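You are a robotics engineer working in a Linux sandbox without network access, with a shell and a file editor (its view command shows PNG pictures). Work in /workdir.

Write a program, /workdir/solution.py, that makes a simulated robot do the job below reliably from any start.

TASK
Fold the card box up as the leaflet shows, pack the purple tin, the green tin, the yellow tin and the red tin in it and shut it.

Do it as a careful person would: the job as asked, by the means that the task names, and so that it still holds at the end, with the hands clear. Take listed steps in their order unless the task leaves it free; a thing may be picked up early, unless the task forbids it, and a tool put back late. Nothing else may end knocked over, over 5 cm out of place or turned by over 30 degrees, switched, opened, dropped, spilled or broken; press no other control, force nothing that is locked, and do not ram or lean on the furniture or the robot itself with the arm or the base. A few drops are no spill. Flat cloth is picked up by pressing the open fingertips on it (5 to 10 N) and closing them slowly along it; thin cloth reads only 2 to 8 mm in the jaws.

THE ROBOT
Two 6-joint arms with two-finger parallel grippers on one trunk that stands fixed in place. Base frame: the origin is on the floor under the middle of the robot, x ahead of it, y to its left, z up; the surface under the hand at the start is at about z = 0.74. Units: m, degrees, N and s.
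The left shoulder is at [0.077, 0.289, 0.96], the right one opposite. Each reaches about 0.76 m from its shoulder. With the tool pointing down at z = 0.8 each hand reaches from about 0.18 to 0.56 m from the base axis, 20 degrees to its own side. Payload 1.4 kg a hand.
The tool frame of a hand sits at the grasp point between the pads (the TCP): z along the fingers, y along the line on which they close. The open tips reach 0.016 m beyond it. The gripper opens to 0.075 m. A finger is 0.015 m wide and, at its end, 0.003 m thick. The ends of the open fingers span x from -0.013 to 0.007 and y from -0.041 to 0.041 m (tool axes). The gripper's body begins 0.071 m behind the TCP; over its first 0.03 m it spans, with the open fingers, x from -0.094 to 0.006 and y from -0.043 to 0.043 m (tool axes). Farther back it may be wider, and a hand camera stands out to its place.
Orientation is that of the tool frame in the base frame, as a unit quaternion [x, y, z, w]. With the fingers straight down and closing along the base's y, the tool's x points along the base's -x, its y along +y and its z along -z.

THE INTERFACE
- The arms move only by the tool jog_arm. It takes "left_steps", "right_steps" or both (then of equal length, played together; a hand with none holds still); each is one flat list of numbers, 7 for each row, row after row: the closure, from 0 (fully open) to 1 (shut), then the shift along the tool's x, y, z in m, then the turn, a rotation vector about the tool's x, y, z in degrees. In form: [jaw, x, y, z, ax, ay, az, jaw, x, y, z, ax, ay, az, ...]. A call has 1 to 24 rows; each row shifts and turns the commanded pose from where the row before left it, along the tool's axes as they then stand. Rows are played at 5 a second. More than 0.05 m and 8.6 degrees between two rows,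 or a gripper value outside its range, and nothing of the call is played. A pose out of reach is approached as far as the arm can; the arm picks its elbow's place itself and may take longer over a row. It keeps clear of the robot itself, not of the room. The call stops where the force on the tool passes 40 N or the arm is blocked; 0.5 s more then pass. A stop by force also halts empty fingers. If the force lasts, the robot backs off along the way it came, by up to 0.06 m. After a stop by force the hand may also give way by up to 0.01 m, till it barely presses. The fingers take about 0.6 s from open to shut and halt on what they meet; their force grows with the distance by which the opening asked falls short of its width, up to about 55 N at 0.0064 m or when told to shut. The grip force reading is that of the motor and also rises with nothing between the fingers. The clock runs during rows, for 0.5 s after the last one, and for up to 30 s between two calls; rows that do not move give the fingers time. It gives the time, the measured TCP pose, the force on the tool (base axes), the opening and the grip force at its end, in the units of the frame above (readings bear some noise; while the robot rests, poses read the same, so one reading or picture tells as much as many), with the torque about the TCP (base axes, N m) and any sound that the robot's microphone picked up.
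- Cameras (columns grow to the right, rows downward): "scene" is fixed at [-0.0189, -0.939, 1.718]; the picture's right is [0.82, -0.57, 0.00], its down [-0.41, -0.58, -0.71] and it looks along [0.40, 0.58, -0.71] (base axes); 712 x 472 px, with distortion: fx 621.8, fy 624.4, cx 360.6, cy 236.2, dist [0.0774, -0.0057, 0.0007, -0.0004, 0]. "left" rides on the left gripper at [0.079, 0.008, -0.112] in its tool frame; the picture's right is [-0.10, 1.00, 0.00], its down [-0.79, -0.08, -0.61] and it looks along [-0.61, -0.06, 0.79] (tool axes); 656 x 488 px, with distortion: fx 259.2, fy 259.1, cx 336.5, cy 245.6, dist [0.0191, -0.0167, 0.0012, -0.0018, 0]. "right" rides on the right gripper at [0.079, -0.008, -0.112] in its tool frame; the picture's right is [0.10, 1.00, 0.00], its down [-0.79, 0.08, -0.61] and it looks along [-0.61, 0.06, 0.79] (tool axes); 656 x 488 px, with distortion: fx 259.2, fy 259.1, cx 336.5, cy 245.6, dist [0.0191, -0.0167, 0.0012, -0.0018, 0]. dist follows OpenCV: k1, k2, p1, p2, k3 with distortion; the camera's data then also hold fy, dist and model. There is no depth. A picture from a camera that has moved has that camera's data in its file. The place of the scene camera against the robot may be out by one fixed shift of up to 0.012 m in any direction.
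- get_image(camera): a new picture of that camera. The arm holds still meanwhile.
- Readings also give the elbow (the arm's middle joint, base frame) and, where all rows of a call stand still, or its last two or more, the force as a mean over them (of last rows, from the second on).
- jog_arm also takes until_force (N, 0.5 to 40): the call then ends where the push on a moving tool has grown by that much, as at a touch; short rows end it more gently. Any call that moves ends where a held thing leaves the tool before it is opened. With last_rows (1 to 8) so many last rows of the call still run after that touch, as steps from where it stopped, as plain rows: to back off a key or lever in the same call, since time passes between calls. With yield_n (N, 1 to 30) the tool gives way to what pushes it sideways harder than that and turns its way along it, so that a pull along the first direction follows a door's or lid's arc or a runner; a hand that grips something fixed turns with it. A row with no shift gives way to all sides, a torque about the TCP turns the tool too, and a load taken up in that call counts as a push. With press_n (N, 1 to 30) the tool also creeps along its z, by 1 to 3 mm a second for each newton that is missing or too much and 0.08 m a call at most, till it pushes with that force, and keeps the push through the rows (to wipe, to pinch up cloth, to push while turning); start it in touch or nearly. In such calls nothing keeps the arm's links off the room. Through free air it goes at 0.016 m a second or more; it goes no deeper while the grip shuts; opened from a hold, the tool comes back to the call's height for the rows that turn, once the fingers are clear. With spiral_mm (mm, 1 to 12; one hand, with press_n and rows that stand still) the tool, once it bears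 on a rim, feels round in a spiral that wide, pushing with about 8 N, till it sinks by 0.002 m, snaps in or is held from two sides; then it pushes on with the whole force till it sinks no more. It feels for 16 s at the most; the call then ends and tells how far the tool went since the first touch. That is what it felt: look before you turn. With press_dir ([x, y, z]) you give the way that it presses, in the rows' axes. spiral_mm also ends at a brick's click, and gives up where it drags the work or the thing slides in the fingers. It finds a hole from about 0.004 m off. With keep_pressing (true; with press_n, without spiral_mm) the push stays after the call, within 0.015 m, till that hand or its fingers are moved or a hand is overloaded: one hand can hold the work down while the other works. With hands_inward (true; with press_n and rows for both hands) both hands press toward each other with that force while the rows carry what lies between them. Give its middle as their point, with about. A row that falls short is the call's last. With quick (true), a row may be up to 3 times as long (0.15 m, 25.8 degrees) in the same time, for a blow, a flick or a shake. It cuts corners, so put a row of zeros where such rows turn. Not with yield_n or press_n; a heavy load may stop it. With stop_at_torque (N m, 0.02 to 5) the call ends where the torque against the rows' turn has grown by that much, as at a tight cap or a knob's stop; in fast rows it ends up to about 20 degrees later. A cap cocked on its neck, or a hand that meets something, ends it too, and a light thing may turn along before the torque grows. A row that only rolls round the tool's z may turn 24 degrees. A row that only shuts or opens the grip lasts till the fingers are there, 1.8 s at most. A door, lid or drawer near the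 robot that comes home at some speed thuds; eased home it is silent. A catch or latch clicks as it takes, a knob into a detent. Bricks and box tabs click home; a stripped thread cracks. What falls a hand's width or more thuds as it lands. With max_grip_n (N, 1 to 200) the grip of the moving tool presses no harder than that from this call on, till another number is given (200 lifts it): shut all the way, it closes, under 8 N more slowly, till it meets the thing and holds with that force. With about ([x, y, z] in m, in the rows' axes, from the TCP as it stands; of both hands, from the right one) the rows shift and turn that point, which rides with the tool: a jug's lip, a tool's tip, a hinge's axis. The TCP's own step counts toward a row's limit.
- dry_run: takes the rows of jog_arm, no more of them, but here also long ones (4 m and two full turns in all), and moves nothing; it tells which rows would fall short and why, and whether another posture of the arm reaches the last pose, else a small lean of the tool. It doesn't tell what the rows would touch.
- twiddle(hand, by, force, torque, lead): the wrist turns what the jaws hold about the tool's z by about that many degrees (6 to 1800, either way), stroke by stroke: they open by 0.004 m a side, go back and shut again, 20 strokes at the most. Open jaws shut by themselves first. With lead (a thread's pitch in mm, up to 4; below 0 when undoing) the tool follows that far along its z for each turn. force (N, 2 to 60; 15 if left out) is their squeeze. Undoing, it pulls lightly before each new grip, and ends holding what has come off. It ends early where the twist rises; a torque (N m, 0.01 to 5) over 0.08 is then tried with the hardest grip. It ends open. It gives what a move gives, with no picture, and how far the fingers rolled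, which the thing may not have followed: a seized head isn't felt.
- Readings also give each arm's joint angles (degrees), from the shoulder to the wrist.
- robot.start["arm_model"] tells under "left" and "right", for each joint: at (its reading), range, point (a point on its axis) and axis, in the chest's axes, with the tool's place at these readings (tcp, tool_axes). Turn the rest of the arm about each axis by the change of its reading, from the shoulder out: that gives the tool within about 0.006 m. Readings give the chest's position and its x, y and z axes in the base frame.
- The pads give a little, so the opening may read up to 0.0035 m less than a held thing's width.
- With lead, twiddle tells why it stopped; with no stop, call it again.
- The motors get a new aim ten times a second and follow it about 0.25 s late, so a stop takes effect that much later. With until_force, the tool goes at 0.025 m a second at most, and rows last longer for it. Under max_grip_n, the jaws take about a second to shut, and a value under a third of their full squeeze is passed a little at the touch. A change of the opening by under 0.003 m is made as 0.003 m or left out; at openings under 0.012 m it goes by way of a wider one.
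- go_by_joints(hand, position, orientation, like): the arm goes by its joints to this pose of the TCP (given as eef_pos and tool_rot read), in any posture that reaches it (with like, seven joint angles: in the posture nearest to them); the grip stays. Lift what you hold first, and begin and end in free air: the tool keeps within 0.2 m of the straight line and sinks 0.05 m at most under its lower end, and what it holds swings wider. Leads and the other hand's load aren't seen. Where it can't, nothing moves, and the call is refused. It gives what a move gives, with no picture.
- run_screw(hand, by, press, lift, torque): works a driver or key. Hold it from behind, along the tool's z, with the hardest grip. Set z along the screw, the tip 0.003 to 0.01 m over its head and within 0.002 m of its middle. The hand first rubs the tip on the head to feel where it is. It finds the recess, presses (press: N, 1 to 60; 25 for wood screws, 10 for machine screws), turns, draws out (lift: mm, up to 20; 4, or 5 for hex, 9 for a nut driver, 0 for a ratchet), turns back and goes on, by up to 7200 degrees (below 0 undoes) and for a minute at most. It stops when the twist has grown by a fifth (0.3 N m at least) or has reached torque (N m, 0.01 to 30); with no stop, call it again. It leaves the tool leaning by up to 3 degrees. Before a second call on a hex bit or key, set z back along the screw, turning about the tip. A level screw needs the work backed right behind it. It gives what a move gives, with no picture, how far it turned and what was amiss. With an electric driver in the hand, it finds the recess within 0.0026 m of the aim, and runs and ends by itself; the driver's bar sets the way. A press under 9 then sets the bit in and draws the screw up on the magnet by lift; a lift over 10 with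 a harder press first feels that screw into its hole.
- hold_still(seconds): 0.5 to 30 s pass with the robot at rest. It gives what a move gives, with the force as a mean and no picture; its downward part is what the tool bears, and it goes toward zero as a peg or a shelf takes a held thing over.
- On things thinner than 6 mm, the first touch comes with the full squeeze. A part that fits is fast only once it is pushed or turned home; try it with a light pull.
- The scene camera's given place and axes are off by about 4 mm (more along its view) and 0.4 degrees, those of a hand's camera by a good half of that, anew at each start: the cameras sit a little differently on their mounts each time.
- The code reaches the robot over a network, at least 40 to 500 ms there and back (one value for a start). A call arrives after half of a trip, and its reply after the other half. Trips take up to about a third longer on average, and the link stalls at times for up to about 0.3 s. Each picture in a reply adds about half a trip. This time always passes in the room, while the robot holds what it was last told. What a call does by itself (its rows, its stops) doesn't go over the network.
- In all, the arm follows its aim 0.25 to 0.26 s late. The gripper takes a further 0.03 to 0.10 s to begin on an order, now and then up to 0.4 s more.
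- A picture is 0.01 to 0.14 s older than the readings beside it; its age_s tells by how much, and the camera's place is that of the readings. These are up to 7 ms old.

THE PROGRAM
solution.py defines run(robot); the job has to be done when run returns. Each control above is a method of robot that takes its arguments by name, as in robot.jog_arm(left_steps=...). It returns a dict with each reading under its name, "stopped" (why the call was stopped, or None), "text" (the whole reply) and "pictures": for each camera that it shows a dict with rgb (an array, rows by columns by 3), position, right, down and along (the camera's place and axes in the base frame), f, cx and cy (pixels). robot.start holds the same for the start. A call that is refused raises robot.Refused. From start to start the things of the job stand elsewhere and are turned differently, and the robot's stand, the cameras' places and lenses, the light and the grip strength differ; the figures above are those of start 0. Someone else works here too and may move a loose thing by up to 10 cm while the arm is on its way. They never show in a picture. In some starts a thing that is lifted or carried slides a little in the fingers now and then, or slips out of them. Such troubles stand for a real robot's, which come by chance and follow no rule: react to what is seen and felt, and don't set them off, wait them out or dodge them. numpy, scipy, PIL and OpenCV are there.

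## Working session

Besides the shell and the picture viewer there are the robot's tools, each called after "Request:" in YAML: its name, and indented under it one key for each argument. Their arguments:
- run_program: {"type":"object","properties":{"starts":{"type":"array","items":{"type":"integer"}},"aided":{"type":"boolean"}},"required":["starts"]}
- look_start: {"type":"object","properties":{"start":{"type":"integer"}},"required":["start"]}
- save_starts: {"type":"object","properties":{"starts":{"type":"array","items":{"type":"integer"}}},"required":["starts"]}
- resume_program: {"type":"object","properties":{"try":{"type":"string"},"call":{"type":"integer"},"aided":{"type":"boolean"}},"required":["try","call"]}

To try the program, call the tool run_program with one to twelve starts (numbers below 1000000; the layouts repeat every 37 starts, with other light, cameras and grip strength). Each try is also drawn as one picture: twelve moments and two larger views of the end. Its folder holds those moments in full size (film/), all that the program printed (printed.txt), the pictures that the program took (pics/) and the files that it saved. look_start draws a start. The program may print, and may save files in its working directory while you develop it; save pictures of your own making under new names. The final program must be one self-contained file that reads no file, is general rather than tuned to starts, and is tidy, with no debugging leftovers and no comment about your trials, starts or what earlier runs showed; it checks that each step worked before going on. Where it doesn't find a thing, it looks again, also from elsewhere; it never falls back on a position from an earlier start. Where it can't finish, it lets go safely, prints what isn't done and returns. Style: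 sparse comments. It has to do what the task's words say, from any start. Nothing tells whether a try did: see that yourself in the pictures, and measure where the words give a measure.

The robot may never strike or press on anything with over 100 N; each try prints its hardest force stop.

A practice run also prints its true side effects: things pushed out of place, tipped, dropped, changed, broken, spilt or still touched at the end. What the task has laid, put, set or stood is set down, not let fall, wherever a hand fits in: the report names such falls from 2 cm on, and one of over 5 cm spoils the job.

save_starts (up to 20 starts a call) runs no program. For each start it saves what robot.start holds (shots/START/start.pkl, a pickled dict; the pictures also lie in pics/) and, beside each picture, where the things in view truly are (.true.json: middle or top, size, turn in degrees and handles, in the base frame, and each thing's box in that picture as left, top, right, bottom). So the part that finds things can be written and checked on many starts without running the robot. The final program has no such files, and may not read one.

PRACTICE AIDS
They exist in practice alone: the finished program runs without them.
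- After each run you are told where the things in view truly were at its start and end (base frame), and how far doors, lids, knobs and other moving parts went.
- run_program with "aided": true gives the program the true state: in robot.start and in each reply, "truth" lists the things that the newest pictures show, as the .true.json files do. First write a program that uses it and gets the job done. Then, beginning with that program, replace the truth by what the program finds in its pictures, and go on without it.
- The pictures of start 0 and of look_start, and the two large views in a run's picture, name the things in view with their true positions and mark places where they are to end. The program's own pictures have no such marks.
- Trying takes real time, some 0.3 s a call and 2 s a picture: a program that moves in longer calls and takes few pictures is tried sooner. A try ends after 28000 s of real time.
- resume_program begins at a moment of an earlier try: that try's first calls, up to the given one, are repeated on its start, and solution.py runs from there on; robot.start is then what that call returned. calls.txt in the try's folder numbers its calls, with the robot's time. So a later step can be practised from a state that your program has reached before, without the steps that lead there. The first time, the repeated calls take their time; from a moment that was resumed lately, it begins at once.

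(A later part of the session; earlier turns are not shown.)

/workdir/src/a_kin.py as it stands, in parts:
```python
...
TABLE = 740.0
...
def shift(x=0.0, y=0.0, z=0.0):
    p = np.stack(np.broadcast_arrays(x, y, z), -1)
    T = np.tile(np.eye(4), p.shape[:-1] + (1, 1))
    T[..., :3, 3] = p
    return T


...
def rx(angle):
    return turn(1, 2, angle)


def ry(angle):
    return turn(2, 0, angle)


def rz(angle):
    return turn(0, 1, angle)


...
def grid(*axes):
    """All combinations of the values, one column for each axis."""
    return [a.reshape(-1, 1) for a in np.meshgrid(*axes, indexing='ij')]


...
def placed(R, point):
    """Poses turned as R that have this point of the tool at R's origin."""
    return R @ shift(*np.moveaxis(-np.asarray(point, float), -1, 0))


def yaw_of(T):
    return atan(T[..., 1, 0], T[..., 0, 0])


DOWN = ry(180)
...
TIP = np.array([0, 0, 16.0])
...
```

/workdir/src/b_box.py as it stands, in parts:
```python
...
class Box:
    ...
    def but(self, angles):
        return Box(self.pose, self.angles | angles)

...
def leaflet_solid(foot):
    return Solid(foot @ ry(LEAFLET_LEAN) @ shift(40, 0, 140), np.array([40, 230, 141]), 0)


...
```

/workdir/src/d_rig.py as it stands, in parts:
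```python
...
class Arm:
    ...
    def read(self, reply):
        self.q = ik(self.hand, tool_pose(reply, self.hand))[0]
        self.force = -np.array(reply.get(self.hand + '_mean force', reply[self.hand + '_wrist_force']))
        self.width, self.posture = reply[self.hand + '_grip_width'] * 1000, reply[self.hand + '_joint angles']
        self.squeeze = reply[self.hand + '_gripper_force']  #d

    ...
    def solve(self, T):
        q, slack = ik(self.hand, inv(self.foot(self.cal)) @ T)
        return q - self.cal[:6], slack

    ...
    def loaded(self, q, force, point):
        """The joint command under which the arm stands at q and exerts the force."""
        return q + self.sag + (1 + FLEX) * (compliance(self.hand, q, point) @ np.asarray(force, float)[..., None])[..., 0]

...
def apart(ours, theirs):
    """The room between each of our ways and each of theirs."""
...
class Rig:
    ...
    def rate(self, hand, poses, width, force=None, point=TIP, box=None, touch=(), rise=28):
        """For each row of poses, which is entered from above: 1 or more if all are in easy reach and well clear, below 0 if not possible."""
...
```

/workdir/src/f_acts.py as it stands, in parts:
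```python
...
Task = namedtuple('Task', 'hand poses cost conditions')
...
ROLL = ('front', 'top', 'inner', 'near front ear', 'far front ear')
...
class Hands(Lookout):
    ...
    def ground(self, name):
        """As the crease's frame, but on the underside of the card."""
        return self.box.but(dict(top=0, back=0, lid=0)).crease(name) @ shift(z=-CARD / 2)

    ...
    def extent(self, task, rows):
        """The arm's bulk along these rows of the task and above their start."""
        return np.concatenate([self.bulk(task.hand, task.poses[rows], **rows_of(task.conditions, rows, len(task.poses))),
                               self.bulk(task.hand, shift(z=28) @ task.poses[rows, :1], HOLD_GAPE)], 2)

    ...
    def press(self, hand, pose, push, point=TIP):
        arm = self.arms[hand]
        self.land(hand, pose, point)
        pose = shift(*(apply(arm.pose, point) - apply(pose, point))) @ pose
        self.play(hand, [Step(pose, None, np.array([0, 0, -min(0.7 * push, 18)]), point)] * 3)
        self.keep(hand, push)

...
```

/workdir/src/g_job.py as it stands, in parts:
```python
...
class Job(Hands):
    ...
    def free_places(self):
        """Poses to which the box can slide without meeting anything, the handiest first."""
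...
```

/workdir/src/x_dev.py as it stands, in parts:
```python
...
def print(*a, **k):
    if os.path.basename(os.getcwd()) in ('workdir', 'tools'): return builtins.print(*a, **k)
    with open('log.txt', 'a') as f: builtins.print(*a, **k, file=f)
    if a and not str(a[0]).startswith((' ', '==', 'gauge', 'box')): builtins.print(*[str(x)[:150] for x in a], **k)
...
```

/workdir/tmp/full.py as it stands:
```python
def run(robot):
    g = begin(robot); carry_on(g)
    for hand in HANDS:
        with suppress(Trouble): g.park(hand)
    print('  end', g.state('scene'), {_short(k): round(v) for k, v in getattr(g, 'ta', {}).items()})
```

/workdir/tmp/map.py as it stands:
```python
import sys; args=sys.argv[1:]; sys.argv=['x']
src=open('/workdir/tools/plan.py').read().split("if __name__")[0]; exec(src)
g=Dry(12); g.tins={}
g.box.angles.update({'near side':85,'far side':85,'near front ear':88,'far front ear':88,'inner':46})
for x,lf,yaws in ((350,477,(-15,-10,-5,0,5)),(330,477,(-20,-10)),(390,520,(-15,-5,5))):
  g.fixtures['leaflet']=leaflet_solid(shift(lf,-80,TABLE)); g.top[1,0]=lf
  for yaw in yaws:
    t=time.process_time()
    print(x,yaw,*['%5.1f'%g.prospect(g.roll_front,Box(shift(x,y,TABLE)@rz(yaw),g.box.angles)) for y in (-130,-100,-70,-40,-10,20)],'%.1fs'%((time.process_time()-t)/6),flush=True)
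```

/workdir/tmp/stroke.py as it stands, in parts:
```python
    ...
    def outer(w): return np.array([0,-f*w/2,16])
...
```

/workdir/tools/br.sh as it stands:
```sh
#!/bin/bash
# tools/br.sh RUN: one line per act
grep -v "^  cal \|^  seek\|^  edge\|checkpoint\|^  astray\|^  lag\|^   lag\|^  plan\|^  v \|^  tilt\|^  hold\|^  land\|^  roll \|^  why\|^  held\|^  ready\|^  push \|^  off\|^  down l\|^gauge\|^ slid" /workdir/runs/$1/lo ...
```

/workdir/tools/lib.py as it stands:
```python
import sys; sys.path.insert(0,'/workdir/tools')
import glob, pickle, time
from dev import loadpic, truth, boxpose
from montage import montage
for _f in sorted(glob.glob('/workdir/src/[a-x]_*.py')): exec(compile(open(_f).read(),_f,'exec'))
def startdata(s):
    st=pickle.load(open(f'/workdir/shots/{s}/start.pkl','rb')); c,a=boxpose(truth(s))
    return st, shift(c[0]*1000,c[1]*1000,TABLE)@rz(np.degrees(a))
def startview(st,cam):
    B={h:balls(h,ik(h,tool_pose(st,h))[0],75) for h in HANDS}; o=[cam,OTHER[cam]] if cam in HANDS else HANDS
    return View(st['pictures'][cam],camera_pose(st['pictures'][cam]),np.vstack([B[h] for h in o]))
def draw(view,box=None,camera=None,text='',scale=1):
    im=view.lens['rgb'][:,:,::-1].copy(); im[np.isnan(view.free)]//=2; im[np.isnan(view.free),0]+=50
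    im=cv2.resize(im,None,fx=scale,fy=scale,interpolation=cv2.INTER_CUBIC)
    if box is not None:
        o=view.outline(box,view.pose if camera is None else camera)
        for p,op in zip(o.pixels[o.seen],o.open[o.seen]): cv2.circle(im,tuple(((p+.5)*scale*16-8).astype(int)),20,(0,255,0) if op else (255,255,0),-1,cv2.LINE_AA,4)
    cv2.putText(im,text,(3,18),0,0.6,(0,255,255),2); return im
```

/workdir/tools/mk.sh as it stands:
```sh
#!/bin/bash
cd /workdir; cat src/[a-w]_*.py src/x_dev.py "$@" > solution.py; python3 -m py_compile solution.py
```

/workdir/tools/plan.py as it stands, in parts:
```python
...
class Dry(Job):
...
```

```bash
cd /workdir; sed -n 132,152p runs/100_start12/log.txt | cut -c1-220; grep arrange runs/100_start12/log.txt | head -5
```

```text
  inspect #328 left 143/198 14/23 fix [ 3.9 -1.6 -1.8] d(-5 0 0.4) top=0/8 inner=51/43 ns=85/87 nfe=86/88 ffe=88/87
  inspect #330 left 161/192 16/23 fix [-0.4 -0.9 -0.3] d(0 -2 0.8) top=0/8 inner=48/43 ns=87/87 nbe=-15/-14 ffe=87/87
  checkpoint 330 cpu 100
== fold the front wall
  arrange -inf -> -1.06 ('near side', array([340., -44.]), -15)
  plan slide the box 1.50 cost 0.00 right
  look #333 right 46/72 fix [ 0.7 -1.7  1.6] d(0 -0 0.8) top=0/8 inner=49/43 ns=84/87
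  inspect #340 right 157/178 fix [ 2.  -2.   2.5] d(3 2 -0.5) top=0/7 inner=50/42
  plan press the tabs home 0.33 cost 1.62 work 0.33 hold 0.99 gap 0.58
  plan fold the front wall 0.48 cost 0.32 work 0.48 hold 0.66 gap 0.59
  v [15] facing [-1] cant [0] [-45]
  look #342 left 177/252 fix [ 2.4  3.3 -2.1] d(3 -2 0.0) top=0/7 inner=49/42
  land right -0.5 F -1.5 -> -8.3 [-1.3  1.2  3.3] sag 1.7
  hold right [ -3. -66.   7.] tilt 12 [ -1.  -1. -24.]
   lag left 2 [ 0.  7. -4.] [-0. -1.  1.]
 slid left stopped in row 3 (le
 slid left stopped in row 3 (le
 slid left stopped in row 3 (le
  slack [ 0. -0. -1.]
 slid left stopped in row 3 (le
  rolled w 9.2  d(2 -2 0.6) front=90 top=57 fs=88 inner=121
  arrange -inf -> 0.13 ('far side', array([360., -68.]), -5)
  arrange -10.05 -> -0.27 ('far side', array([ 350., -104.]), 5)
  arrange 0.23 -> -0.01 None
  arrange -inf -> 0.20 ('near side', array([360., -44.]), -5)
  arrange -0.42 -> 0.13 ('near side', array([340., -44.]), 0)
```

```bash
cd /workdir; cat > tmp/th.py <<'E'
import sys; sys.argv=['x']
src=open('/workdir/tools/plan.py').read().split("if __name__")[0]; exec(src)
g=Dry(12); g.tins={}
g.box.angles.update({'near side':85,'far side':85,'near front ear':88,'far front ear':88,'inner':46})
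g.fixtures['leaflet']=leaflet_solid(shift(477,-80,TABLE)); g.box=Box(shift(345,-44,TABLE)@rz(-15),g.box.angles); G=g.ground('front')
box=g.box.but(dict(front=90,top=60,inner=120))
for v,last in ((15,-45),(35,-45),(35,-34),(52,-34),(52,-22),(35,-22)):
    R=G@shift(-14,v,np.array([[25,67,83]]))@rx(last)@rz(-90)@DOWN; P=placed(R,TIP-[0,7.5,0]); f=-np.array([(0,0,12),(0,0,22),(0,0,0)])
    a=g.arms['left']; q=a.solve(P)[0]; print('L',v,last,'z',P[0,0,:3,2].round(2),q[0,0].round(),a.loaded(q,f,TIP)[0,1].round()); why(g,'left',P,15,f,box=box,touch=ROLL+('base',))
for v,F,sw,ti,ca in ((-53,1,20,-20,8),(-66,1,0,-20,8),(-66,-1,-20,-29,8),(-53,1,0,-10,16)):
    P=placed(G@shift(-5,v,np.array([[58,85]]))@ry(ti)@rx(ca)@rz(90+90*F+sw)@DOWN,TIP); f=np.array([(0,0,-34),(0,0,0)])
    a=g.arms['right']; q=a.solve(P)[0]; print('R',v,F,sw,ti,ca,'z',P[0,0,:3,2].round(2),q[0,0].round(),a.loaded(q,f,TIP)[0,0].round()); why(g,'right',P,0,f,box=box,touch=ROLL)
E
OMP_NUM_THREADS=1 python3 tmp/th.py
```

```text
L 15 -45 z [ 0.68 -0.18 -0.71] [-50.  25. 138. -22. -24. -27.] [-50.  18. 138.   2. -19. -27.]
  why left trunk[1]=-2.42 near side[0]=1.34 board[1]=1.41
L 35 -45 z [ 0.68 -0.18 -0.71] [-53.  23. 142. -23. -26. -29.] [-53.  15. 141.   2. -21. -29.]
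  why left trunk[1]=-2.42 board[2]=0.61 near side[0]=0.79
L 35 -34 z [ 0.54 -0.14 -0.83] [-49.  23. 132.  -4. -18. -29.] [-49.  18. 131.  15. -15. -29.]
  why left trunk[1]=-2.42 board[1]=1.06 near side[0]=1.45
L 52 -34 z [ 0.54 -0.14 -0.83] [-51.  21. 135.  -5. -19. -31.] [-51.  15. 134.  15. -16. -31.]
  why left trunk[0]=-2.42 board[2]=0.38 near side[0]=0.68
L 52 -22 z [ 0.36 -0.1  -0.93] [-47.  25. 123.  12. -11. -30.] [-47.  21. 122.  27. -10. -30.]
  why left trunk[1]=-1.24 board[0]=1.11 near side[0]=1.38
L 35 -22 z [ 0.36 -0.1  -0.93] [-46.  28. 119.  14. -11. -29.] [-46.  24. 118.  28. -10. -29.]
  why left trunk[1]=-0.03 board[0]=1.80 near side[0]=2.17
R -53 1 20 -20 8 z [-0.05  0.36 -0.93] [ 30.  43.  92.  37. -20. 115.] [ 30.  46.  94.  46.  -4. 115.]
  why right j6[0]=0.26 far side[0]=1.26 leaflet[0]=1.37
R -66 1 0 -20 8 z [-0.05  0.36 -0.93] [ 30.  42.  93.  37. -20. 135.] [ 30.  46.  95.  47.  -5. 136.]
  why right j6[0]=-2.72 far side[0]=1.24 leaflet[0]=1.49
R -66 -1 -20 -29 8 z [-0.01  0.5  -0.87] [ 33.  48.  77.  38. -25. -20.] [ 33.  52.  80.  43. -15. -22.]
  why right leaflet[0]=0.67 far side[0]=2.76 far back ear[0]=3.49
R -53 1 0 -10 16 z [-0.22  0.23 -0.95] [ 31.  50.  74.  59. -18. 134.] [ 31.  54.  77.  61.  -4. 137.]
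  why right j6[0]=-2.80 leaflet[0]=0.74 far side[0]=1.75
```

```bash
cd /workdir; cat > tmp/th.py <<'E'
import sys; sys.argv=['x']
src=open('/workdir/tools/plan.py').read().split("if __name__")[0]; exec(src)
g=Dry(12)
g.box.angles.update({'near side':85,'far side':85,'near front ear':88,'far front ear':88,'inner':46})
fp=g.free_places()
for yaw in range(-20,21,5):
    m=abs(yaw_of(fp)-yaw)<1; print(yaw,{int(x):(int(fp[m&(fp[:,0,3]==x),1,3].min()),int(fp[m&(fp[:,0,3]==x),1,3].max())) for x in sorted(set(fp[m,0,3]))[-2:]})
rng=np.random.default_rng(0)
def search(x,y,yaw):
    g.box=Box(shift(x,y,TABLE)@rz(yaw),g.box.angles); G=g.ground('front')
    box=g.box.but(dict(front=90,top=60,inner=120))
    v,facing,last,tl=grid([15,35,45,52,60],[-1],[-28,-22,-16,-11,-5],[0])
    R=G@shift(-14,v,np.array([25,67,83]))@ry(tl)@rx(last)@rz(90*facing)@DOWN; point=(facing*7.5)[...,None]*[0,1,0]+TIP
    L=Task('left',placed(R,point),0*v,dict(width=15,force=-np.array([(0,0,12),(0,0,16),(0,0,0)]),touch=ROLL+('base',),box=box))
    n=4000; V=rng.uniform(-72,-50,(n,1)); F=rng.choice([-1,1],(n,1)); SW=rng.uniform(-50,50,(n,1)); TI=rng.uniform(-36,0,(n,1)); CA=rng.uniform(-5,25,(n,1))
    R=G@shift(-5,V,np.array([58,85]))@ry(TI)@rx(CA)@rz(90+90*F+SW)@DOWN
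    H=Task('right',placed(R,TIP),0*V,dict(width=0,force=np.array([(0,0,-34),(0,0,0)]),touch=ROLL,box=box))
    s=[g.rate(t.hand,t.poses,**t.conditions) for t in (L,H)]; a=np.flatnonzero(s[0]>0.1); b=np.flatnonzero(s[1]>0.2)[:500]
    gap=apart(g.extent(L,a),g.extent(H,b)); sc=np.minimum(np.minimum.outer(s[0][a],s[1][b]),gap)
    print(x,y,yaw,len(a),len(b))
    for i in np.argsort(-sc.max(1))[:2]:
        j=sc[i].argmax(); print('   %.2f'%sc[i,j],'L',v[a[i],0],facing[a[i],0],last[a[i],0],'%.2f'%s[0][a[i]],'| R v%.0f f%.0f sw%.0f ti%.0f ca%.0f'%tuple(k[b[j],0] for k in (V,F,SW,TI,CA)),'%.2f'%s[1][b[j]],'gap %.2f'%gap[i,j],flush=True)
for p in [(350,-56,-10),(350,-32,-10),(350,-100,-10),(340,-44,-15),(320,-44,-20),(360,-44,-5)]: search(*p)
E
OMP_NUM_THREADS=1 python3 tmp/th.py
```

```text
-20 {320: (-260, -44), 330: (-140, -32)}
-15 {330: (-260, -44), 340: (-116, -32)}
-10 {340: (-260, -32), 350: (-104, -32)}
-5 {340: (-260, -116), 350: (-260, -140)}
0 {340: (-260, -152), 350: (-260, -164)}
5 {340: (-260, -176), 350: (-260, -248)}
10 {330: (-260, -188), 340: (-260, -236)}
15 {330: (-260, -224), 340: (-260, -260)}
20 {320: (-260, -236), 330: (-260, -260)}
350 -56 -10 15 500
   0.31 L 60 -1 -11 0.37 | R v-71 f1 sw24 ti-14 ca7 0.36 gap 0.31
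   0.24 L 45 -1 -16 0.53 | R v-70 f-1 sw-23 ti-28 ca10 0.24 gap 0.26
350 -32 -10 15 500
   0.36 L 60 -1 -11 0.36 | R v-71 f-1 sw-3 ti-33 ca13 0.54 gap 0.37
   0.27 L 45 -1 -16 0.51 | R v-62 f-1 sw-42 ti-27 ca7 0.30 gap 0.27
350 -100 -10 15 500
   0.25 L 60 -1 -11 0.39 | R v-72 f-1 sw-10 ti-34 ca11 0.25 gap 0.31
   0.17 L 45 -1 -16 0.57 | R v-72 f-1 sw-10 ti-34 ca11 0.25 gap 0.17
340 -44 -15 15 500
   0.36 L 45 -1 -16 0.49 | R v-70 f-1 sw-28 ti-29 ca10 0.38 gap 0.36
   0.31 L 60 -1 -11 0.35 | R v-70 f-1 sw1 ti-30 ca15 0.60 gap 0.31
320 -44 -20 12 500
   0.29 L 35 -1 -16 0.51 | R v-71 f-1 sw-39 ti-14 ca10 0.33 gap 0.29
   0.23 L 52 -1 -11 0.23 | R v-70 f-1 sw-23 ti-15 ca13 0.43 gap 0.23
360 -44 -5 15 500
   0.16 L 45 -1 -16 0.63 | R v-62 f-1 sw-41 ti-30 ca6 0.27 gap 0.16
   0.13 L 60 -1 -11 0.47 | R v-62 f-1 sw-41 ti-30 ca6 0.27 gap 0.13
```

```bash
cd /workdir; tools/e <<'E'
sub('f',"grid([-35, -15, 15, 35, 52], [-1, 1], [-45, -34, -22, -11, 0, 11, 22, 34],","grid([-35, -15, 15, 35, 50], [-1, 1], [-45, -34, -24, -15, 0, 15, 30],")
sub('f',"grid([-66, -53, -40, 25, 40, 55], [-1, 1], [-40, -20, 0, 20, 40], [-29, -20, -10, 0], [-45, -30, -15, 0, 8, 16, 28])","grid([-71, -60, -48, 30, 50], [-1, 1], [-40, -20, 0, 20, 40], [-31, -22, -12, 0], [-45, -30, -15, 0, 7, 13, 22])")
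sub('f',"(0, 0, 12), (0, 0, 22), (0, 0, 0)","(0, 0, 12), (0, 0, 18), (0, 0, 0)")
sub('f',"self.press('left', ridge, 22)","self.press('left', ridge, 18)")
E
OMP_NUM_THREADS=1 python3 tmp/map.py
```

```text
350 -15  -3.0  -3.0  -0.7  -0.5  -0.5  -0.5 1.8s
350 -10  -3.0  -3.0  -2.5  -0.8  -0.8  -0.8 2.0s
350 -5  -3.0  -3.0  -3.0  -3.0  -3.0  -3.0 2.0s
350 0  -3.0  -3.0  -3.0  -3.0  -3.0  -2.5 1.9s
350 5  -3.0  -3.0  -3.0  -3.0  -3.0  -3.0 1.9s
330 -20  -0.9  -0.7  -0.5  -0.5  -0.4  -0.7 1.7s
330 -10  -3.0  -3.0  -3.0  -3.0  -3.0  -3.0 1.8s
390 -15  -0.1  -0.1   0.0   0.2   0.1   0.1 1.7s
390 -5  -0.1  -0.1  -0.1  -0.1  -0.2  -0.3 2.0s
390 5  -0.6  -0.6  -0.7  -0.9  -0.7  -3.0 2.2s
```

```bash
cd /workdir; (OMP_NUM_THREADS=1 nohup nice python3 tools/plan.py 26 19 10 0 33 15 36 8 5 1 20 18 2 7 11 13 14 16 17 21 22 25 27 28 29 30 31 32 35 4 > tmp/p1.txt 2>&1 &); sleep 2; tools/mk.sh tmp/full.py
```

```text
(no output)
```

Request:
run_program:
  starts: [12,26,47]
  aided: true

```text
start 12: the program ran to its end; ended at 2889 s after 1246 calls; force stops 5, the hardest at 49 N; side effects: none; picture: runs/102_start12/film.png
truly, at the start (base frame, m): card box middle [0.255, -0.097, 0.741], turned 172.0 degrees; purple tin middle [0.21, 0.165, 0.75], turned 78.0 degrees; card box inside top [0.254, -0.099, 0.743], turned 172.0 degrees; green tin middle [0.291, 0.19, 0.75], turned -104.0 degrees; yellow tin middle [0.379, 0.204, 0.75], turned -84.0 degrees; red tin middle [0.467, 0.204, 0.75], turned 150.0 degrees; card box front wall middle [0.271, 0.014, 0.741], turned to -0.0 degrees (shut 90.0, open 0.0); card box wall top middle [0.275, 0.043, 0.741], turned to -0.0 degrees (shut 90.0, open 0.0); card box left side middle [0.366, -0.113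, 0.741], turned to 0.0 degrees (shut 90.0, open 0.0); card box left front ear middle [0.382, -0.002, 0.741], turned to -0.0 degrees (shut 90.0, open 0.0); card box inner wall middle [0.279, 0.071, 0.741], turned to -0.0 degrees (shut 90.0, open 0.0); card box right side middle [0.144, -0.081, 0.741], turned to -0.0 degrees (shut 90.0, open 0.0); card box right front ear middle [0.16, 0.03, 0.741], turned to -0.0 degrees (shut 90.0, open 0.0); card box back wall middle [0.239, -0.208, 0.741], turned to -0.0 degrees (shut 90.0, open 0.0); card box left back ear middle [0.349, -0.224, 0.741], turned to 0.0 degrees (shut 90.0, open 0.0); box leaflet middle [0.58, -0.073, 0.873], turned -93.0 degrees
truly, at the end (base frame, m): card box middle [0.361, -0.127, 0.741], turned 177.0 degrees; purple tin middle [0.21, 0.165, 0.75], turned 78.0 degrees; card box inside top [0.361, -0.129, 0.743], turned 177.0 degrees; green tin middle [0.291, 0.19, 0.75], turned -104.0 degrees; yellow tin middle [0.379, 0.204, 0.75], turned -84.0 degrees; red tin middle [0.467, 0.204, 0.75], turned 150.0 degrees; card box right lid wing middle [0.247, -0.343, 0.75], turned to 0.1 degrees (shut 90.0, open 0.0); card box lid middle [0.348, -0.346, 0.75], turned to -1.2 degrees (shut 90.0, open 0.0); card box right back ear middle [0.299, -0.206, 0.767], turned to 91.2 degrees (shut 90.0, open 0.0); card box back wall middle [0.354, -0.239, 0.744], turned to 4.5 degrees (shut 90.0, open 0.0); card box left back ear middle [0.414, -0.216, 0.767], turned to 85.5 degrees (shut 90.0, open 0.0); card box lid flap middle [0.343, -0.448, 0.756], turned to 0.6 degrees (shut 90.0, open 0.0); card box left lid wing middle [0.45, -0.355, 0.75], turned to 0.1 degrees (shut 90.0, open 0.0); card box right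 side middle [0.275, -0.122, 0.767], turned to 90.5 degrees (shut 90.0, open 0.0); card box left side middle [0.447, -0.132, 0.767], turned to 89.5 degrees (shut 90.0, open 0.0); card box wall top middle [0.366, -0.044, 0.793], turned to 82.2 degrees (shut 90.0, open 0.0)
truly, parts that move: card box front wall turns from 90 (shut) to 0 (open) degrees: -0 at the start, -6.9 to 90.5 on the way, 89.5 at the end; card box wall top turns from 90 (shut) to 0 (open) degrees: -0 at the start, -0 to 92.9 on the way, 82.2 at the end; card box left side turns from 90 (shut) to 0 (open) degrees: 0 at the start, 0 to 149.4 on the way, 89.5 at the end; card box left front ear turns from 90 (shut) to 0 (open) degrees: -0 at the start, -37.3 to 161.8 on the way, 89.6 at the end; card box inner wall turns from 90 (shut) to 0 (open) degrees: -0 at the start, -0.1 to 127.2 on the way, 96.9 at the end; card box right side turns from 90 (shut) to 0 (open) degrees: -0 at the start, -0 to 147.1 on the way, 90.5 at the end; card box right front ear turns from 90 (shut) to 0 (open) degrees: -0 at the start, -28.2 to 158.9 on the way, 89.6 at the end; card box back wall turns from 90 (shut) to 0 (open) degrees: -0 at the start, -0.8 to 90.6 on the way, 4.5 at the end
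near wing: the right arm was stopped
STOP right right hand out of reach, approached as far as the arm can: row 1 (row 1: the arm would meet the robot's body; short by 0.006 m and 2.0 degrees)
fold the near wing: the right arm was stopped
STOP left left hand out of reach, approached as far as the arm can: row 19 (row 19: the arm would meet the other arm; short by 0.004 m and 0.0 degrees)
STOP left left hand out of reach, approached as far as the arm can: row 16 (row 16: the arm would meet the other arm; short by 0.014 m and 1.0 degrees)
STOP right right hand out of reach, approached as far as the arm can: row 2 (row 2: the arm would meet the robot's body; short by 0.004 m and 1.0 degrees)
fold the near wing: the right arm was stopped
STOP right right hand out of reach, approached as far as the arm can: row 1 (row 1: the arm would meet the robot's body; short by 0.022 m and 6.0 degrees)
fold the near wing: the right arm was stopped
STOP left left hand out of reach, approached as far as the arm can: row 19 (row 19: the arm would meet the other arm; short by 0.009 m and 1.0 degrees)
STOP left left hand out of reach, approached as far as the arm can: row 15 (row 15: the arm would meet the other arm; short by 0.03 m and 1.0 degrees)
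STOP right right hand out of reach, approached as far as the arm can: row 1 (row 1: the arm would meet the robot's body; short by 0.007 m and 2.0 degrees)
fold the near wing: the right arm was stopped
STOP right right hand out of reach, approached as far as the arm can: row 1 (row 1: the arm would meet the robot's body; short by 0.007 m and 2.0 degrees)
fold the near wing: the right arm was stopped
STOP right right hand out of reach, approached as far as the arm can: row 1 (row 1: the arm would meet the robot's body; short by 0.019 m and 5.0 degrees)
fold the near wing: the right arm was stopped
STOP right right hand out of reach, approached as far as the arm can: row 1 (row 1: the arm would meet the robot's body; short by 0.01 m and 3.0 degrees)
fold the near wing: the right arm was stopped
STOP right right hand out of reach, approached as far as the arm can: row 1 (row 1: the arm would meet the robot's body; short by 0.009 m and 3.0 degrees)
fold the near wing: the right arm was stopped
STOP right right hand out of reach, approached as far as the arm can: row 1 (row 1: the arm would meet the robot's body; short by 0.006 m and 2.0 degrees)
fold the near wing: the right arm was stopped
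NOT DONE fold the near wing it did not work out

start 26: the program ran to its end; ended at 1765 s after 1021 calls; force stops 2, the hardest at 49 N; side effects: none; picture: runs/102_start26/film.png
truly, at the start (base frame, m): card box middle [0.433, -0.105, 0.741], turned 170.0 degrees; purple tin middle [0.311, 0.18, 0.75], turned 64.0 degrees; card box inside top [0.432, -0.106, 0.743], turned 170.0 degrees; green tin middle [0.442, 0.198, 0.75], turned -126.0 degrees; yellow tin middle [0.535, 0.175, 0.75], turned -69.0 degrees; red tin middle [0.613, 0.182, 0.75], turned -93.0 degrees; card box right side middle [0.322, -0.086, 0.741], turned to 0.0 degrees (shut 90.0, open 0.0); card box right back ear middle [0.304, -0.196, 0.741], turned to 0.0 degrees (shut 90.0, open 0.0); card box right front ear middle [0.341, 0.025, 0.741], turned to -0.0 degrees (shut 90.0, open 0.0); card box back wall middle [0.414, -0.215, 0.741], turned to -0.0 degrees (shut 90.0, open 0.0); card box front wall middle [0.451, 0.006, 0.741], turned to -0.0 degrees (shut 90.0, open 0.0); card box wall top middle [0.456, 0.034, 0.741], turned to -0.0 degrees (shut 90.0, open 0.0); card box right lid wing middle [0.295, -0.307, 0.741], turned to 0.0 degrees (shut 90.0, open 0.0); card box inner wall middle [0.461, 0.063, 0.741], turned to -0.0 degrees (shut 90.0, open 0.0); card box left side middle [0.543, -0.123, 0.741], turned to 0.0 degrees (shut 90.0, open 0.0); card box lid middle [0.396, -0.321, 0.741], turned to 0.0 degrees (shut 90.0, open 0.0)
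truly, at the end (base frame, m): card box inside top [0.417, 0.023, 0.743], turned 175.0 degrees; card box wall top middle [0.424, 0.108, 0.792], turned to 92.5 degrees (shut 90.0, open 0.0); card box front wall middle [0.424, 0.112, 0.767], turned to 89.5 degrees (shut 90.0, open 0.0); card box inner wall middle [0.424, 0.105, 0.767], turned to 86.7 degrees (shut 90.0, open 0.0); card box lid flap middle [0.423, 0.1, 0.765], turned to 85.6 degrees (shut 90.0, open 0.0); card box right back ear middle [0.353, -0.053, 0.767], turned to 89.5 degrees (shut 90.0, open 0.0); card box right side middle [0.331, 0.032, 0.767], turned to 89.6 degrees (shut 90.0, open 0.0); card box right lid wing middle [0.337, 0.027, 0.769], turned to 94.2 degrees (shut 90.0, open 0.0); card box back wall middle [0.41, -0.062, 0.767], turned to 88.1 degrees (shut 90.0, open 0.0); card box lid middle [0.417, 0.018, 0.789], turned to 94.2 degrees (shut 90.0, open 0.0); bronze sculpture middle [0.387, -0.702, 1.132], turned -180.0 degrees; card box left lid wing middle [0.497, 0.015, 0.769], turned to 94.1 degrees (shut 90.0, open 0.0); card box left side middle [0.504, 0.018, 0.767], turned to 89.6 degrees (shut 90.0, open 0.0)
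truly, parts that move: card box right side turns from 90 (shut) to 0 (open) degrees: 0 at the start, 0 to 146.1 on the way, 89.6 at the end; card box right back ear turns from 90 (shut) to 0 (open) degrees: 0 at the start, -26.7 to 163.2 on the way, 89.5 at the end; card box right front ear turns from 90 (shut) to 0 (open) degrees: -0 at the start, -26.8 to 156.9 on the way, 89.6 at the end; card box back wall turns from 90 (shut) to 0 (open) degrees: -0 at the start, -0.4 to 91.1 on the way, 88.1 at the end; card box front wall turns from 90 (shut) to 0 (open) degrees: -0 at the start, -5.9 to 90.7 on the way, 89.5 at the end; card box wall top turns from 90 (shut) to 0 (open) degrees: -0 at the start, -0 to 94.7 on the way, 92.5 at the end; card box right lid wing turns from 90 (shut) to 0 (open) degrees: 0 at the start, 0 to 172 on the way, 94.2 at the end; card box inner wall turns from 90 (shut) to 0 (open) degrees: -0 at the start, -0 to 125.3 on the way, 86.7 at the end
STOP left stopped in row 1 (left hand): the arm was blocked (hand on something outside); the commanded pose is now the measured one
fold the far side: the left arm was stopped
fold the near front ear: the left hand is held up
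fold the near wing: the right hand is held up
STOP right stopped in row 6 (right hand): the force on the tool passed its limit at 42 N (the readings are from after the stop); the commanded pose is now the me
fold the near wing: the right arm was stopped
STOP right stopped in row 6 (right hand): the force on the tool passed its limit at 49 N (the readings are from after the stop); the commanded pose is now the me
fold the near wing: the right arm was stopped
fold the near wing: the right hand is held up
fold the near wing: the right hand is held up
pack the red tin: the tin is not in the fingers

start 47: the program ran to its end; ended at 1657 s after 846 calls; force stops 0; side effects: none; picture: runs/102_start47/film.png
truly, at the start (base frame, m): card box middle [0.465, -0.159, 0.741], turned -162.0 degrees; purple tin middle [0.393, 0.165, 0.75], turned -89.0 degrees; card box inside top [0.465, -0.161, 0.743], turned -162.0 degrees; green tin middle [0.474, 0.139, 0.75], turned 172.0 degrees; yellow tin middle [0.574, 0.151, 0.75], turned -95.0 degrees; red tin middle [0.674, 0.135, 0.75], turned -104.0 degrees; card box right front ear middle [0.323, -0.088, 0.741], turned to -0.0 degrees (shut 90.0, open 0.0); card box right side middle [0.358, -0.195, 0.741], turned to 0.0 degrees (shut 90.0, open 0.0); card box inner wall middle [0.412, 0.002, 0.741], turned to 0.0 degrees (shut 90.0, open 0.0); card box front wall middle [0.43, -0.053, 0.741], turned to -0.0 degrees (shut 90.0, open 0.0); card box wall top middle [0.421, -0.025, 0.741], turned to -0.0 degrees (shut 90.0, open 0.0); card box right back ear middle [0.393, -0.301, 0.741], turned to 0.0 degrees (shut 90.0, open 0.0); card box left front ear middle [0.536, -0.018, 0.741], turned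 to -0.0 degrees (shut 90.0, open 0.0); card box back wall middle [0.5, -0.266, 0.741], turned to -0.0 degrees (shut 90.0, open 0.0); card box left side middle [0.571, -0.124, 0.741], turned to -0.0 degrees (shut 90.0, open 0.0); card box right lid wing middle [0.438, -0.403, 0.741], turned to 0.0 degrees (shut 90.0, open 0.0)
truly, at the end (base frame, m): card box inside top [0.459, -0.003, 0.743], turned 175.0 degrees; card box right front ear middle [0.41, 0.088, 0.767], turned to 89.6 degrees (shut 90.0, open 0.0); card box right back ear middle [0.393, -0.078, 0.767], turned to 89.5 degrees (shut 90.0, open 0.0); card box wall top middle [0.467, 0.082, 0.792], turned to 90.8 degrees (shut 90.0, open 0.0); card box back wall middle [0.451, -0.088, 0.767], turned to 87.6 degrees (shut 90.0, open 0.0); card box front wall middle [0.467, 0.086, 0.767], turned to 89.4 degrees (shut 90.0, open 0.0); card box inner wall middle [0.467, 0.078, 0.767], turned to 88.4 degrees (shut 90.0, open 0.0); card box lid flap middle [0.466, 0.074, 0.767], turned to 85.8 degrees (shut 90.0, open 0.0); card box right side middle [0.373, 0.007, 0.767], turned to 89.6 degrees (shut 90.0, open 0.0); card box right lid wing middle [0.379, 0.002, 0.77], turned to 96.9 degrees (shut 90.0, open 0.0); card box lid middle [0.458, -0.008, 0.79], turned to 94.0 degrees (shut 90.0, open 0.0); card box left lid wing middle [0.538, -0.013, 0.77], turned to 97.0 degrees (shut 90.0, open 0.0)
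truly, parts that move: card box right front ear turns from 90 (shut) to 0 (open) degrees: -0 at the start, -36.3 to 154 on the way, 89.6 at the end; card box right side turns from 90 (shut) to 0 (open) degrees: 0 at the start, 0 to 149.1 on the way, 89.6 at the end; card box inner wall turns from 90 (shut) to 0 (open) degrees: 0 at the start, 0 to 125.9 on the way, 88.4 at the end; card box front wall turns from 90 (shut) to 0 (open) degrees: -0 at the start, -2.2 to 90.5 on the way, 89.4 at the end; card box wall top turns from 90 (shut) to 0 (open) degrees: -0 at the start, -0 to 94.7 on the way, 90.8 at the end; card box right back ear turns from 90 (shut) to 0 (open) degrees: 0 at the start, -36.2 to 157.2 on the way, 89.5 at the end; card box left front ear turns from 90 (shut) to 0 (open) degrees: -0 at the start, -22.7 to 159.1 on the way, 90 at the end; card box back wall turns from 90 (shut) to 0 (open) degrees: -0 at the start, -0.2 to 91 on the way, 87.6 at the end
```

```bash
cd /workdir; cat tmp/p1.txt; tools/br.sh 102_start26 . 130 | cut -c1-900
```

```text
26 422 -110 -10 lf209  95s | ->390,-56,10 ->390,-56,-15 ->400,28,5 ->400,28,-5
19 417 -167 -11 lf200  44s | ->390,16,5 ->400,4,-5
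10 454 -164  18 lf233  72s | ->400,-104,-5 ->430,-104,-15 ->410,-128,0 ->440,-8,5 ->400,4,-5
 0 467 -196  -8 lf211  83s | ->390,-188,-5 ->400,-224,0 ->400,-200,-10 ->430,-92,5 ->400,-80,-5 {T inspect/go:armL-0.1} ->400,-68,-15 ->410,-8,10 ->460,-56,-15 Fr349,72
33 458 -112  10 lf223  52s | ->400,-80,-5 ->430,28,5 ->400,28,-5
15 489  -59  -1 lf140  46s | ->440,-44,-10 ->420,-116,-10 ->400,-20,0 ->400,28,-5
36 264  -47  -1 lf253 144s | {FS sweep:armL-0.0} ->380,-20,-5 {NS carry:reachR-0.0} ->370,-92,5 ->380,-92,-10 ->390,28,-5 ->380,-8,-10 ->390,64,0 PT:0.2
 8 331  -73 -23 lf187 986s | ->390,-152,-10 ->380,-8,-10 ->380,-104,-10 ->380,28,-5 ->370,-20,-15 ->400,28,-5 PT! [rple tin: found no way to move the purple tin] PT! [rple tin: found no way to move the purple tin] PT! [rple tin: found no way to move the purple tin] ->400,28,-5 PT! [rple tin: found no way to move the purple tin] ->400,28,-5 PT! [rple tin: found no way to move the purple tin] ->400,28,-5 PT! [rple tin: found no way to move the purple tin] ->400,28,-5 PT! [rple tin: found no way to move the purple tin] FAILED pack the purple tin
 5 290 -165  -5 lf230 152s | ->380,-92,0 ->370,-128,-5 ->330,-44,-10 ->370,-176,-15 ->370,16,-5 ->370,-20,0 ->360,4,-15 ->380,16,0 PT:0.1 ->370,16,-10 ->330,-20,-5
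 1 361  -73 -10 lf160 117s | pFS:0.3 FS:0.2 ->370,-116,0 ->350,-32,-20 ->380,28,-5 ->370,4,-10 ->380,52,0
20 355 -122   4 lf167  91s | ->320,-152,-10 ->390,-92,-10 ->380,-80,-5 ->380,-128,-15 ->390,-8,-5 ->400,-20,-15
18 299 -146 -30 lf229  68s | ->380,-176,-5 ->380,-128,-15 ->390,-68,-5 ->390,-68,-15 {T inspect/go:armL-0.0} ->400,28,-5
 2 314  -52  11 lf216 117s | ->400,4,-5 ->390,-44,-5 {FW inspect/go:armR-0.2 inspect/go:armL-0.7} ->400,28,-5 PT:0.1 ->380,52,0
 7 426   -4  -1 lf193  98s | ->400,-20,-5 ->360,-32,5 ->400,4,-5 ->400,-68,-5 ->400,28,5 ->400,28,-5 ->380,52,0
11 385 -126  11 lf177  98s | ->330,-56,15 ->420,-44,-5 ->370,-56,-5 ->400,-56,-10 ->400,28,-5 ->400,28,-15 RT:0.3
13 376 -200  -7 lf207  55s | ->400,-164,5 ->370,-164,-15 ->400,-56,5 ->400,-80,-15 {FW inspect/go:armR-0.9 inspect/go:armL-0.6} ->370,16,-5
14 409  -68  -4 lf223  57s | ->420,-68,5 ->400,-68,-15 ->400,28,5 ->400,28,-5
16 378  -27 -12 lf194 101s | ->380,-56,10 ->410,-56,-10 ->400,28,-5 ->380,52,0
17 344  -53 -21 lf230 103s | ->390,-56,5 ->420,-32,-15 ->400,28,-5 {YT bring/go:armR-0.0 bring:armR-0.3} ->380,52,0
21 347 -101 -21 lf217  93s | ->380,-92,5 ->370,-68,-20 ->400,28,-5 ->410,-8,-10
22 439 -252 -10 lf177  57s | ->400,-188,-15 ->390,-212,-15 ->410,-140,-15 ->430,-92,-5 ->430,-80,-15 {T inspect/go:armL-1.0} ->440,28,-5
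25 410 -106  -3 lf159  58s | ->370,-116,-5 ->390,-8,-5
27 409 -235  -9 lf167  75s | ->370,-212,-5 ->380,-200,-20 ->400,-104,-5 ->370,-92,-10 ->400,28,5 RT:0.3
 |box [418 -99] -9 top [[255.0, -466.0], [632.0, 278.0]]
== far side | u -16.4 [63 63 0 63 63 62 62 61 58 54] fs=39 | I #64 r 96/102 43/44 fs=17/16 ffe=-1/0 fbe=-1/0
== far side |STOP l stopped in row 1 (left hand): the arm was blocked (hand on something outside); the commanded pose is now the measured one | at call 79 ['sweep1377', 'hold1270', 'press1256', 'keep1264'] q [-55 50 105 5 -9 -9] now [-55 47 102 -20 -11 -9] trunk 3.42 F [-0 |fold the far side: the l arm was stopped | I #87 l 110/117 43/44 fs=16/16 ffe=-0/0 fbe=-1/0
== far side | over fs=141 fbe=-12 ffe=-13 | worked fs=141 fbe=-13 ffe=-13 [-3 2 -10] [0 0 2] [-30.5 -49.7 23.9] | worked fs=141 fbe=-12 ffe=-12 [-4 2 -10] [0 0 2] [-30.4 -50.2 24.3] | I #122 l 74/123 35/42 fs=82/81 ffe=-1/-0 fbe=-1/-12~
== near side | u -19.4 [67 67 0 67 67 66 65 63 62 39] ns=16 | I #146 r 123/133 31/32 ns=16/16 nfe=1/0 nbe=0/0
== near side | arrange -0.36 -> 0.18 10 ('far side', array([390., -44]), 10) | I #156 l 139/146  | over ns=142 nbe=-16 nfe=-16 | worked ns=146 nbe=-25 nfe=-25 [5 2 -16] [2 -1 -0] [-35.4 49.1 23.9] | worked ns=146 nbe=-27 nfe=-27 [5 0 -14] [2 -1 -0] [-36.5 49 24.8] | I #190 r 189/213 68/76 ns=84/84 nfe=-9/-10 nbe=-8/-10
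== inner | u -19.2 [65 65 0 65 64 64 63 63 62 59 56] top=12 inner=37 | I #215 l 118/150 24/26 inner=13/14
== inner | arrange 0.06 -> 0.13 14 None | over top=13 inner=89 | I #240 r 169/180 30/32 inner=44/47
== near front ear |fold the near front ear: the l hand is held up | I #264 l 139/154 14/23 nfe=54/52 | I #267 r 176/203 11/23 nfe=53/52
== near front ear | over nfe=154 | I #294 l 126/138 22/23 nfe=87/86
== far front ear | over ffe=155 | I #322 l 149/175 20/23 ffe=81/82
== front wall | arrange -0.85 -> 0.11 18 ('near side', array([400., -56]), -10) | I #331 l 156/173  | slack [-2 2 -6] | slack [-1 1 -4] | rolled w 9.0 ns=88 nfe=90 front=91 top=58 inner=122 fs=88 ffe=90 | pressed [-0.1 -68.3 57.3] [-4 -2 -34] t1 top=78 inner=102 | down 3 w 9.2 [0 2 -10] [-2 -2 -32] heard: click, click | clicked top=86 inner=95 | both [-12.6 41.5 53.9] [0 0 -19] [-3 -2 -35] heard: click, click top=94 inner=86 | I #419 r 123/128 75/76 front=89/90 top=94/93 inner=87/86
== near back ear | over nbe=163 | I #449 r 138/142 22/23 nbe=86/86
== far back ear | over fbe=162 | I #477 r 137/158 21/23 fbe=81/84
== back wall | wall -3.1 l[2 89 33] F[-1 -3 -1] r[-25 -238 2] F[-3 4 -27] | over t92 back=91 front=90 | I #510 r 212/256 43/56 back=30/91~
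== lay the lid flat | I #532 r 153/195 41/45 back=1/0
== near wing | arrange -2.50 -> 0.42 4 ('near side', array([400., 28]), 5) | I #542 l 195/217  | u -26.4 [64 63 63 0 63 62 62 60 59 58] t1 nw=46 | I #565 r 197/238 21/21 nw=16/19
== near wing |fold the near wing: the r hand is held up | I #589 r 216/264 19/21 nw=21/23
== near wing |STOP r stopped in row 6 (right hand): the force on the tool passed its limit at 42 N (the readings are from after the stop); the c | at call 603 ['until1737', 'perform1749', 'act1814', 'sweep1379'] q [6 10 159 -12 0 95] now [6 9 160 -3 -1 94] trunk 4.45 F [2 2 - |fold the near wing: the r arm was stopped | I #614 r 221/266 21/21 nw=19/23
== near wing | arrange -0.25 -> -0.08 39 None |STOP r stopped in row 6 (right hand): the force on the tool passed its limit at 49 N (the readings are from after the stop); the c | at call 627 ['until1737', 'perform1749', 'act1814', 'sweep1379'] q [-1 14 158 -15 -12 88] now [-1 13 159 -7 -12 87] trunk 4.13 F  |fold the near wing: the r arm was stopped | I #638 r 172/235 19/21 nbe=81/86 nw=19/23
== near wing | arrange -0.46 -> 0.18 18 ('near side', array([400., 28]), 5) | I #648 l 211/240 inner=90/86 nbe=85/86 nw=19/23 |fold the near wing: the r hand is held up | I #673 r 218/267 20/21 top=88/93 nw=24/25 fs=86/90
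== near wing | arrange -0.62 -> 0.15 20 ('near side', array([400., 28]), 5) | I #683 l 209/240 top=89/93 inner=91/86 nw=22/25 |fold the near wing: the r hand is held up | I #708 r 221/266 21/21 top=89/93 nw=25/28 fbe=89/84
== near wing | arrange -0.99 -> 0.13 22 ('near side', array([400., 28]), 5) | I #717 r 162/181 front=86/90 top=89/93 inner=92/86 fs=86/90 fbe=82/84 | over t3 nw=172 inner=86 fs=90 | I #746 r 199/262 34/39 top=87/93 nw=96/95 fs=82/90
== far wing | u -25.5 [66 66 0 65 65 64 63 60 34] t2 fs=90 fw=13 | I #768 r 198/222 21/21 top=87/93 fs=85/90 fbe=81/84 fw=14/13
== far wing | arrange 0.20 -> 0.36 5 None | over t2 inner=86 fs=90 fbe=84 fw=172 | I #797 l 161/185 21/21 top=87/93 fs=86/90 fw=93/94
== tuck | u -24.8 [64 64 0 64 63 62 62 59 56] t3 top=93 tuck=44 fbe=84 | I #819 r 149/157 8/9 top=85/93 tuck=19/18 fbe=79/84
== tuck | over t3 inner=86 lid=0 tuck=103 fbe=84 | I #846 r 183/210 26/26 top=85/93 tuck=53/54
== back wall | wall -3.2 l[1 86 45] F[1 -4 -1] r[-12 -237 3] F[-2 -0 -26] | over t99 nbe=104 back=91 front=90 top=93 inner=86 lid=8 | I #881 r 242/300 91/105 front=85/90 top=86/93 inner=94/86 back=32/33 fs=86/90
== pack the purple tin | tin purple 0.65 [-0.3 2.9] | tin purple 0.70 [1.2 -0.7]
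== pack the green tin | tin green 0.66 [1.2 5.1] | tin green 0.71 [0.4 0.3]
== pack the yellow tin | tin yellow 0.59 [1.7 5 ] | tin yellow 0.31 [2.2 -2.6]
== pack the red tin | arrange 0.09 -> 0.47 1 ('near side', array([400., 28]), -5) | I #937 l 236/247 top=87/93 inner=93/86 | tin red 0.43 [6.8 2.3] |pack the red tin: the tin is not in the fingers
== pack the red tin | arrange -0.07 -> 0.15 21 None | tin red 0.34 [0.7 3.8] | tin red 0.43 [1.4 -0.1]
== shut the lid | swept l[-1 89 41] F[-1 -1 1] r[2 -27 78] F[0 1 -2] nbe=90 back=90 top=93 inner=86 lid=70 fw=94 | pushed l[0 69 57] F[2 -2 3] r[-2 -26 80] F[-1 3 -8] nbe=90 top=93 inner=86 tuck=110 fw=94 | home l[-1 112 57] F[-2 1 1] r[-5 -23 55] F[2 4 -21] nbe=91 top=92 inner=87 lid=92 tuck=88 | I #1019 l 148/165 81/82 top=87/92 inner=93/87 back=90/90~ lid=92/94 tuck=85/86 fw=91/94 | end nbe=90 top=92 inner=87 {'ns': 90, 'nbe': 90, 'nfe': 90, 'back': 88, 'front': 90, 'top': 92, 'nw': 94, 'inner': 87, 'fs': 90, 
```

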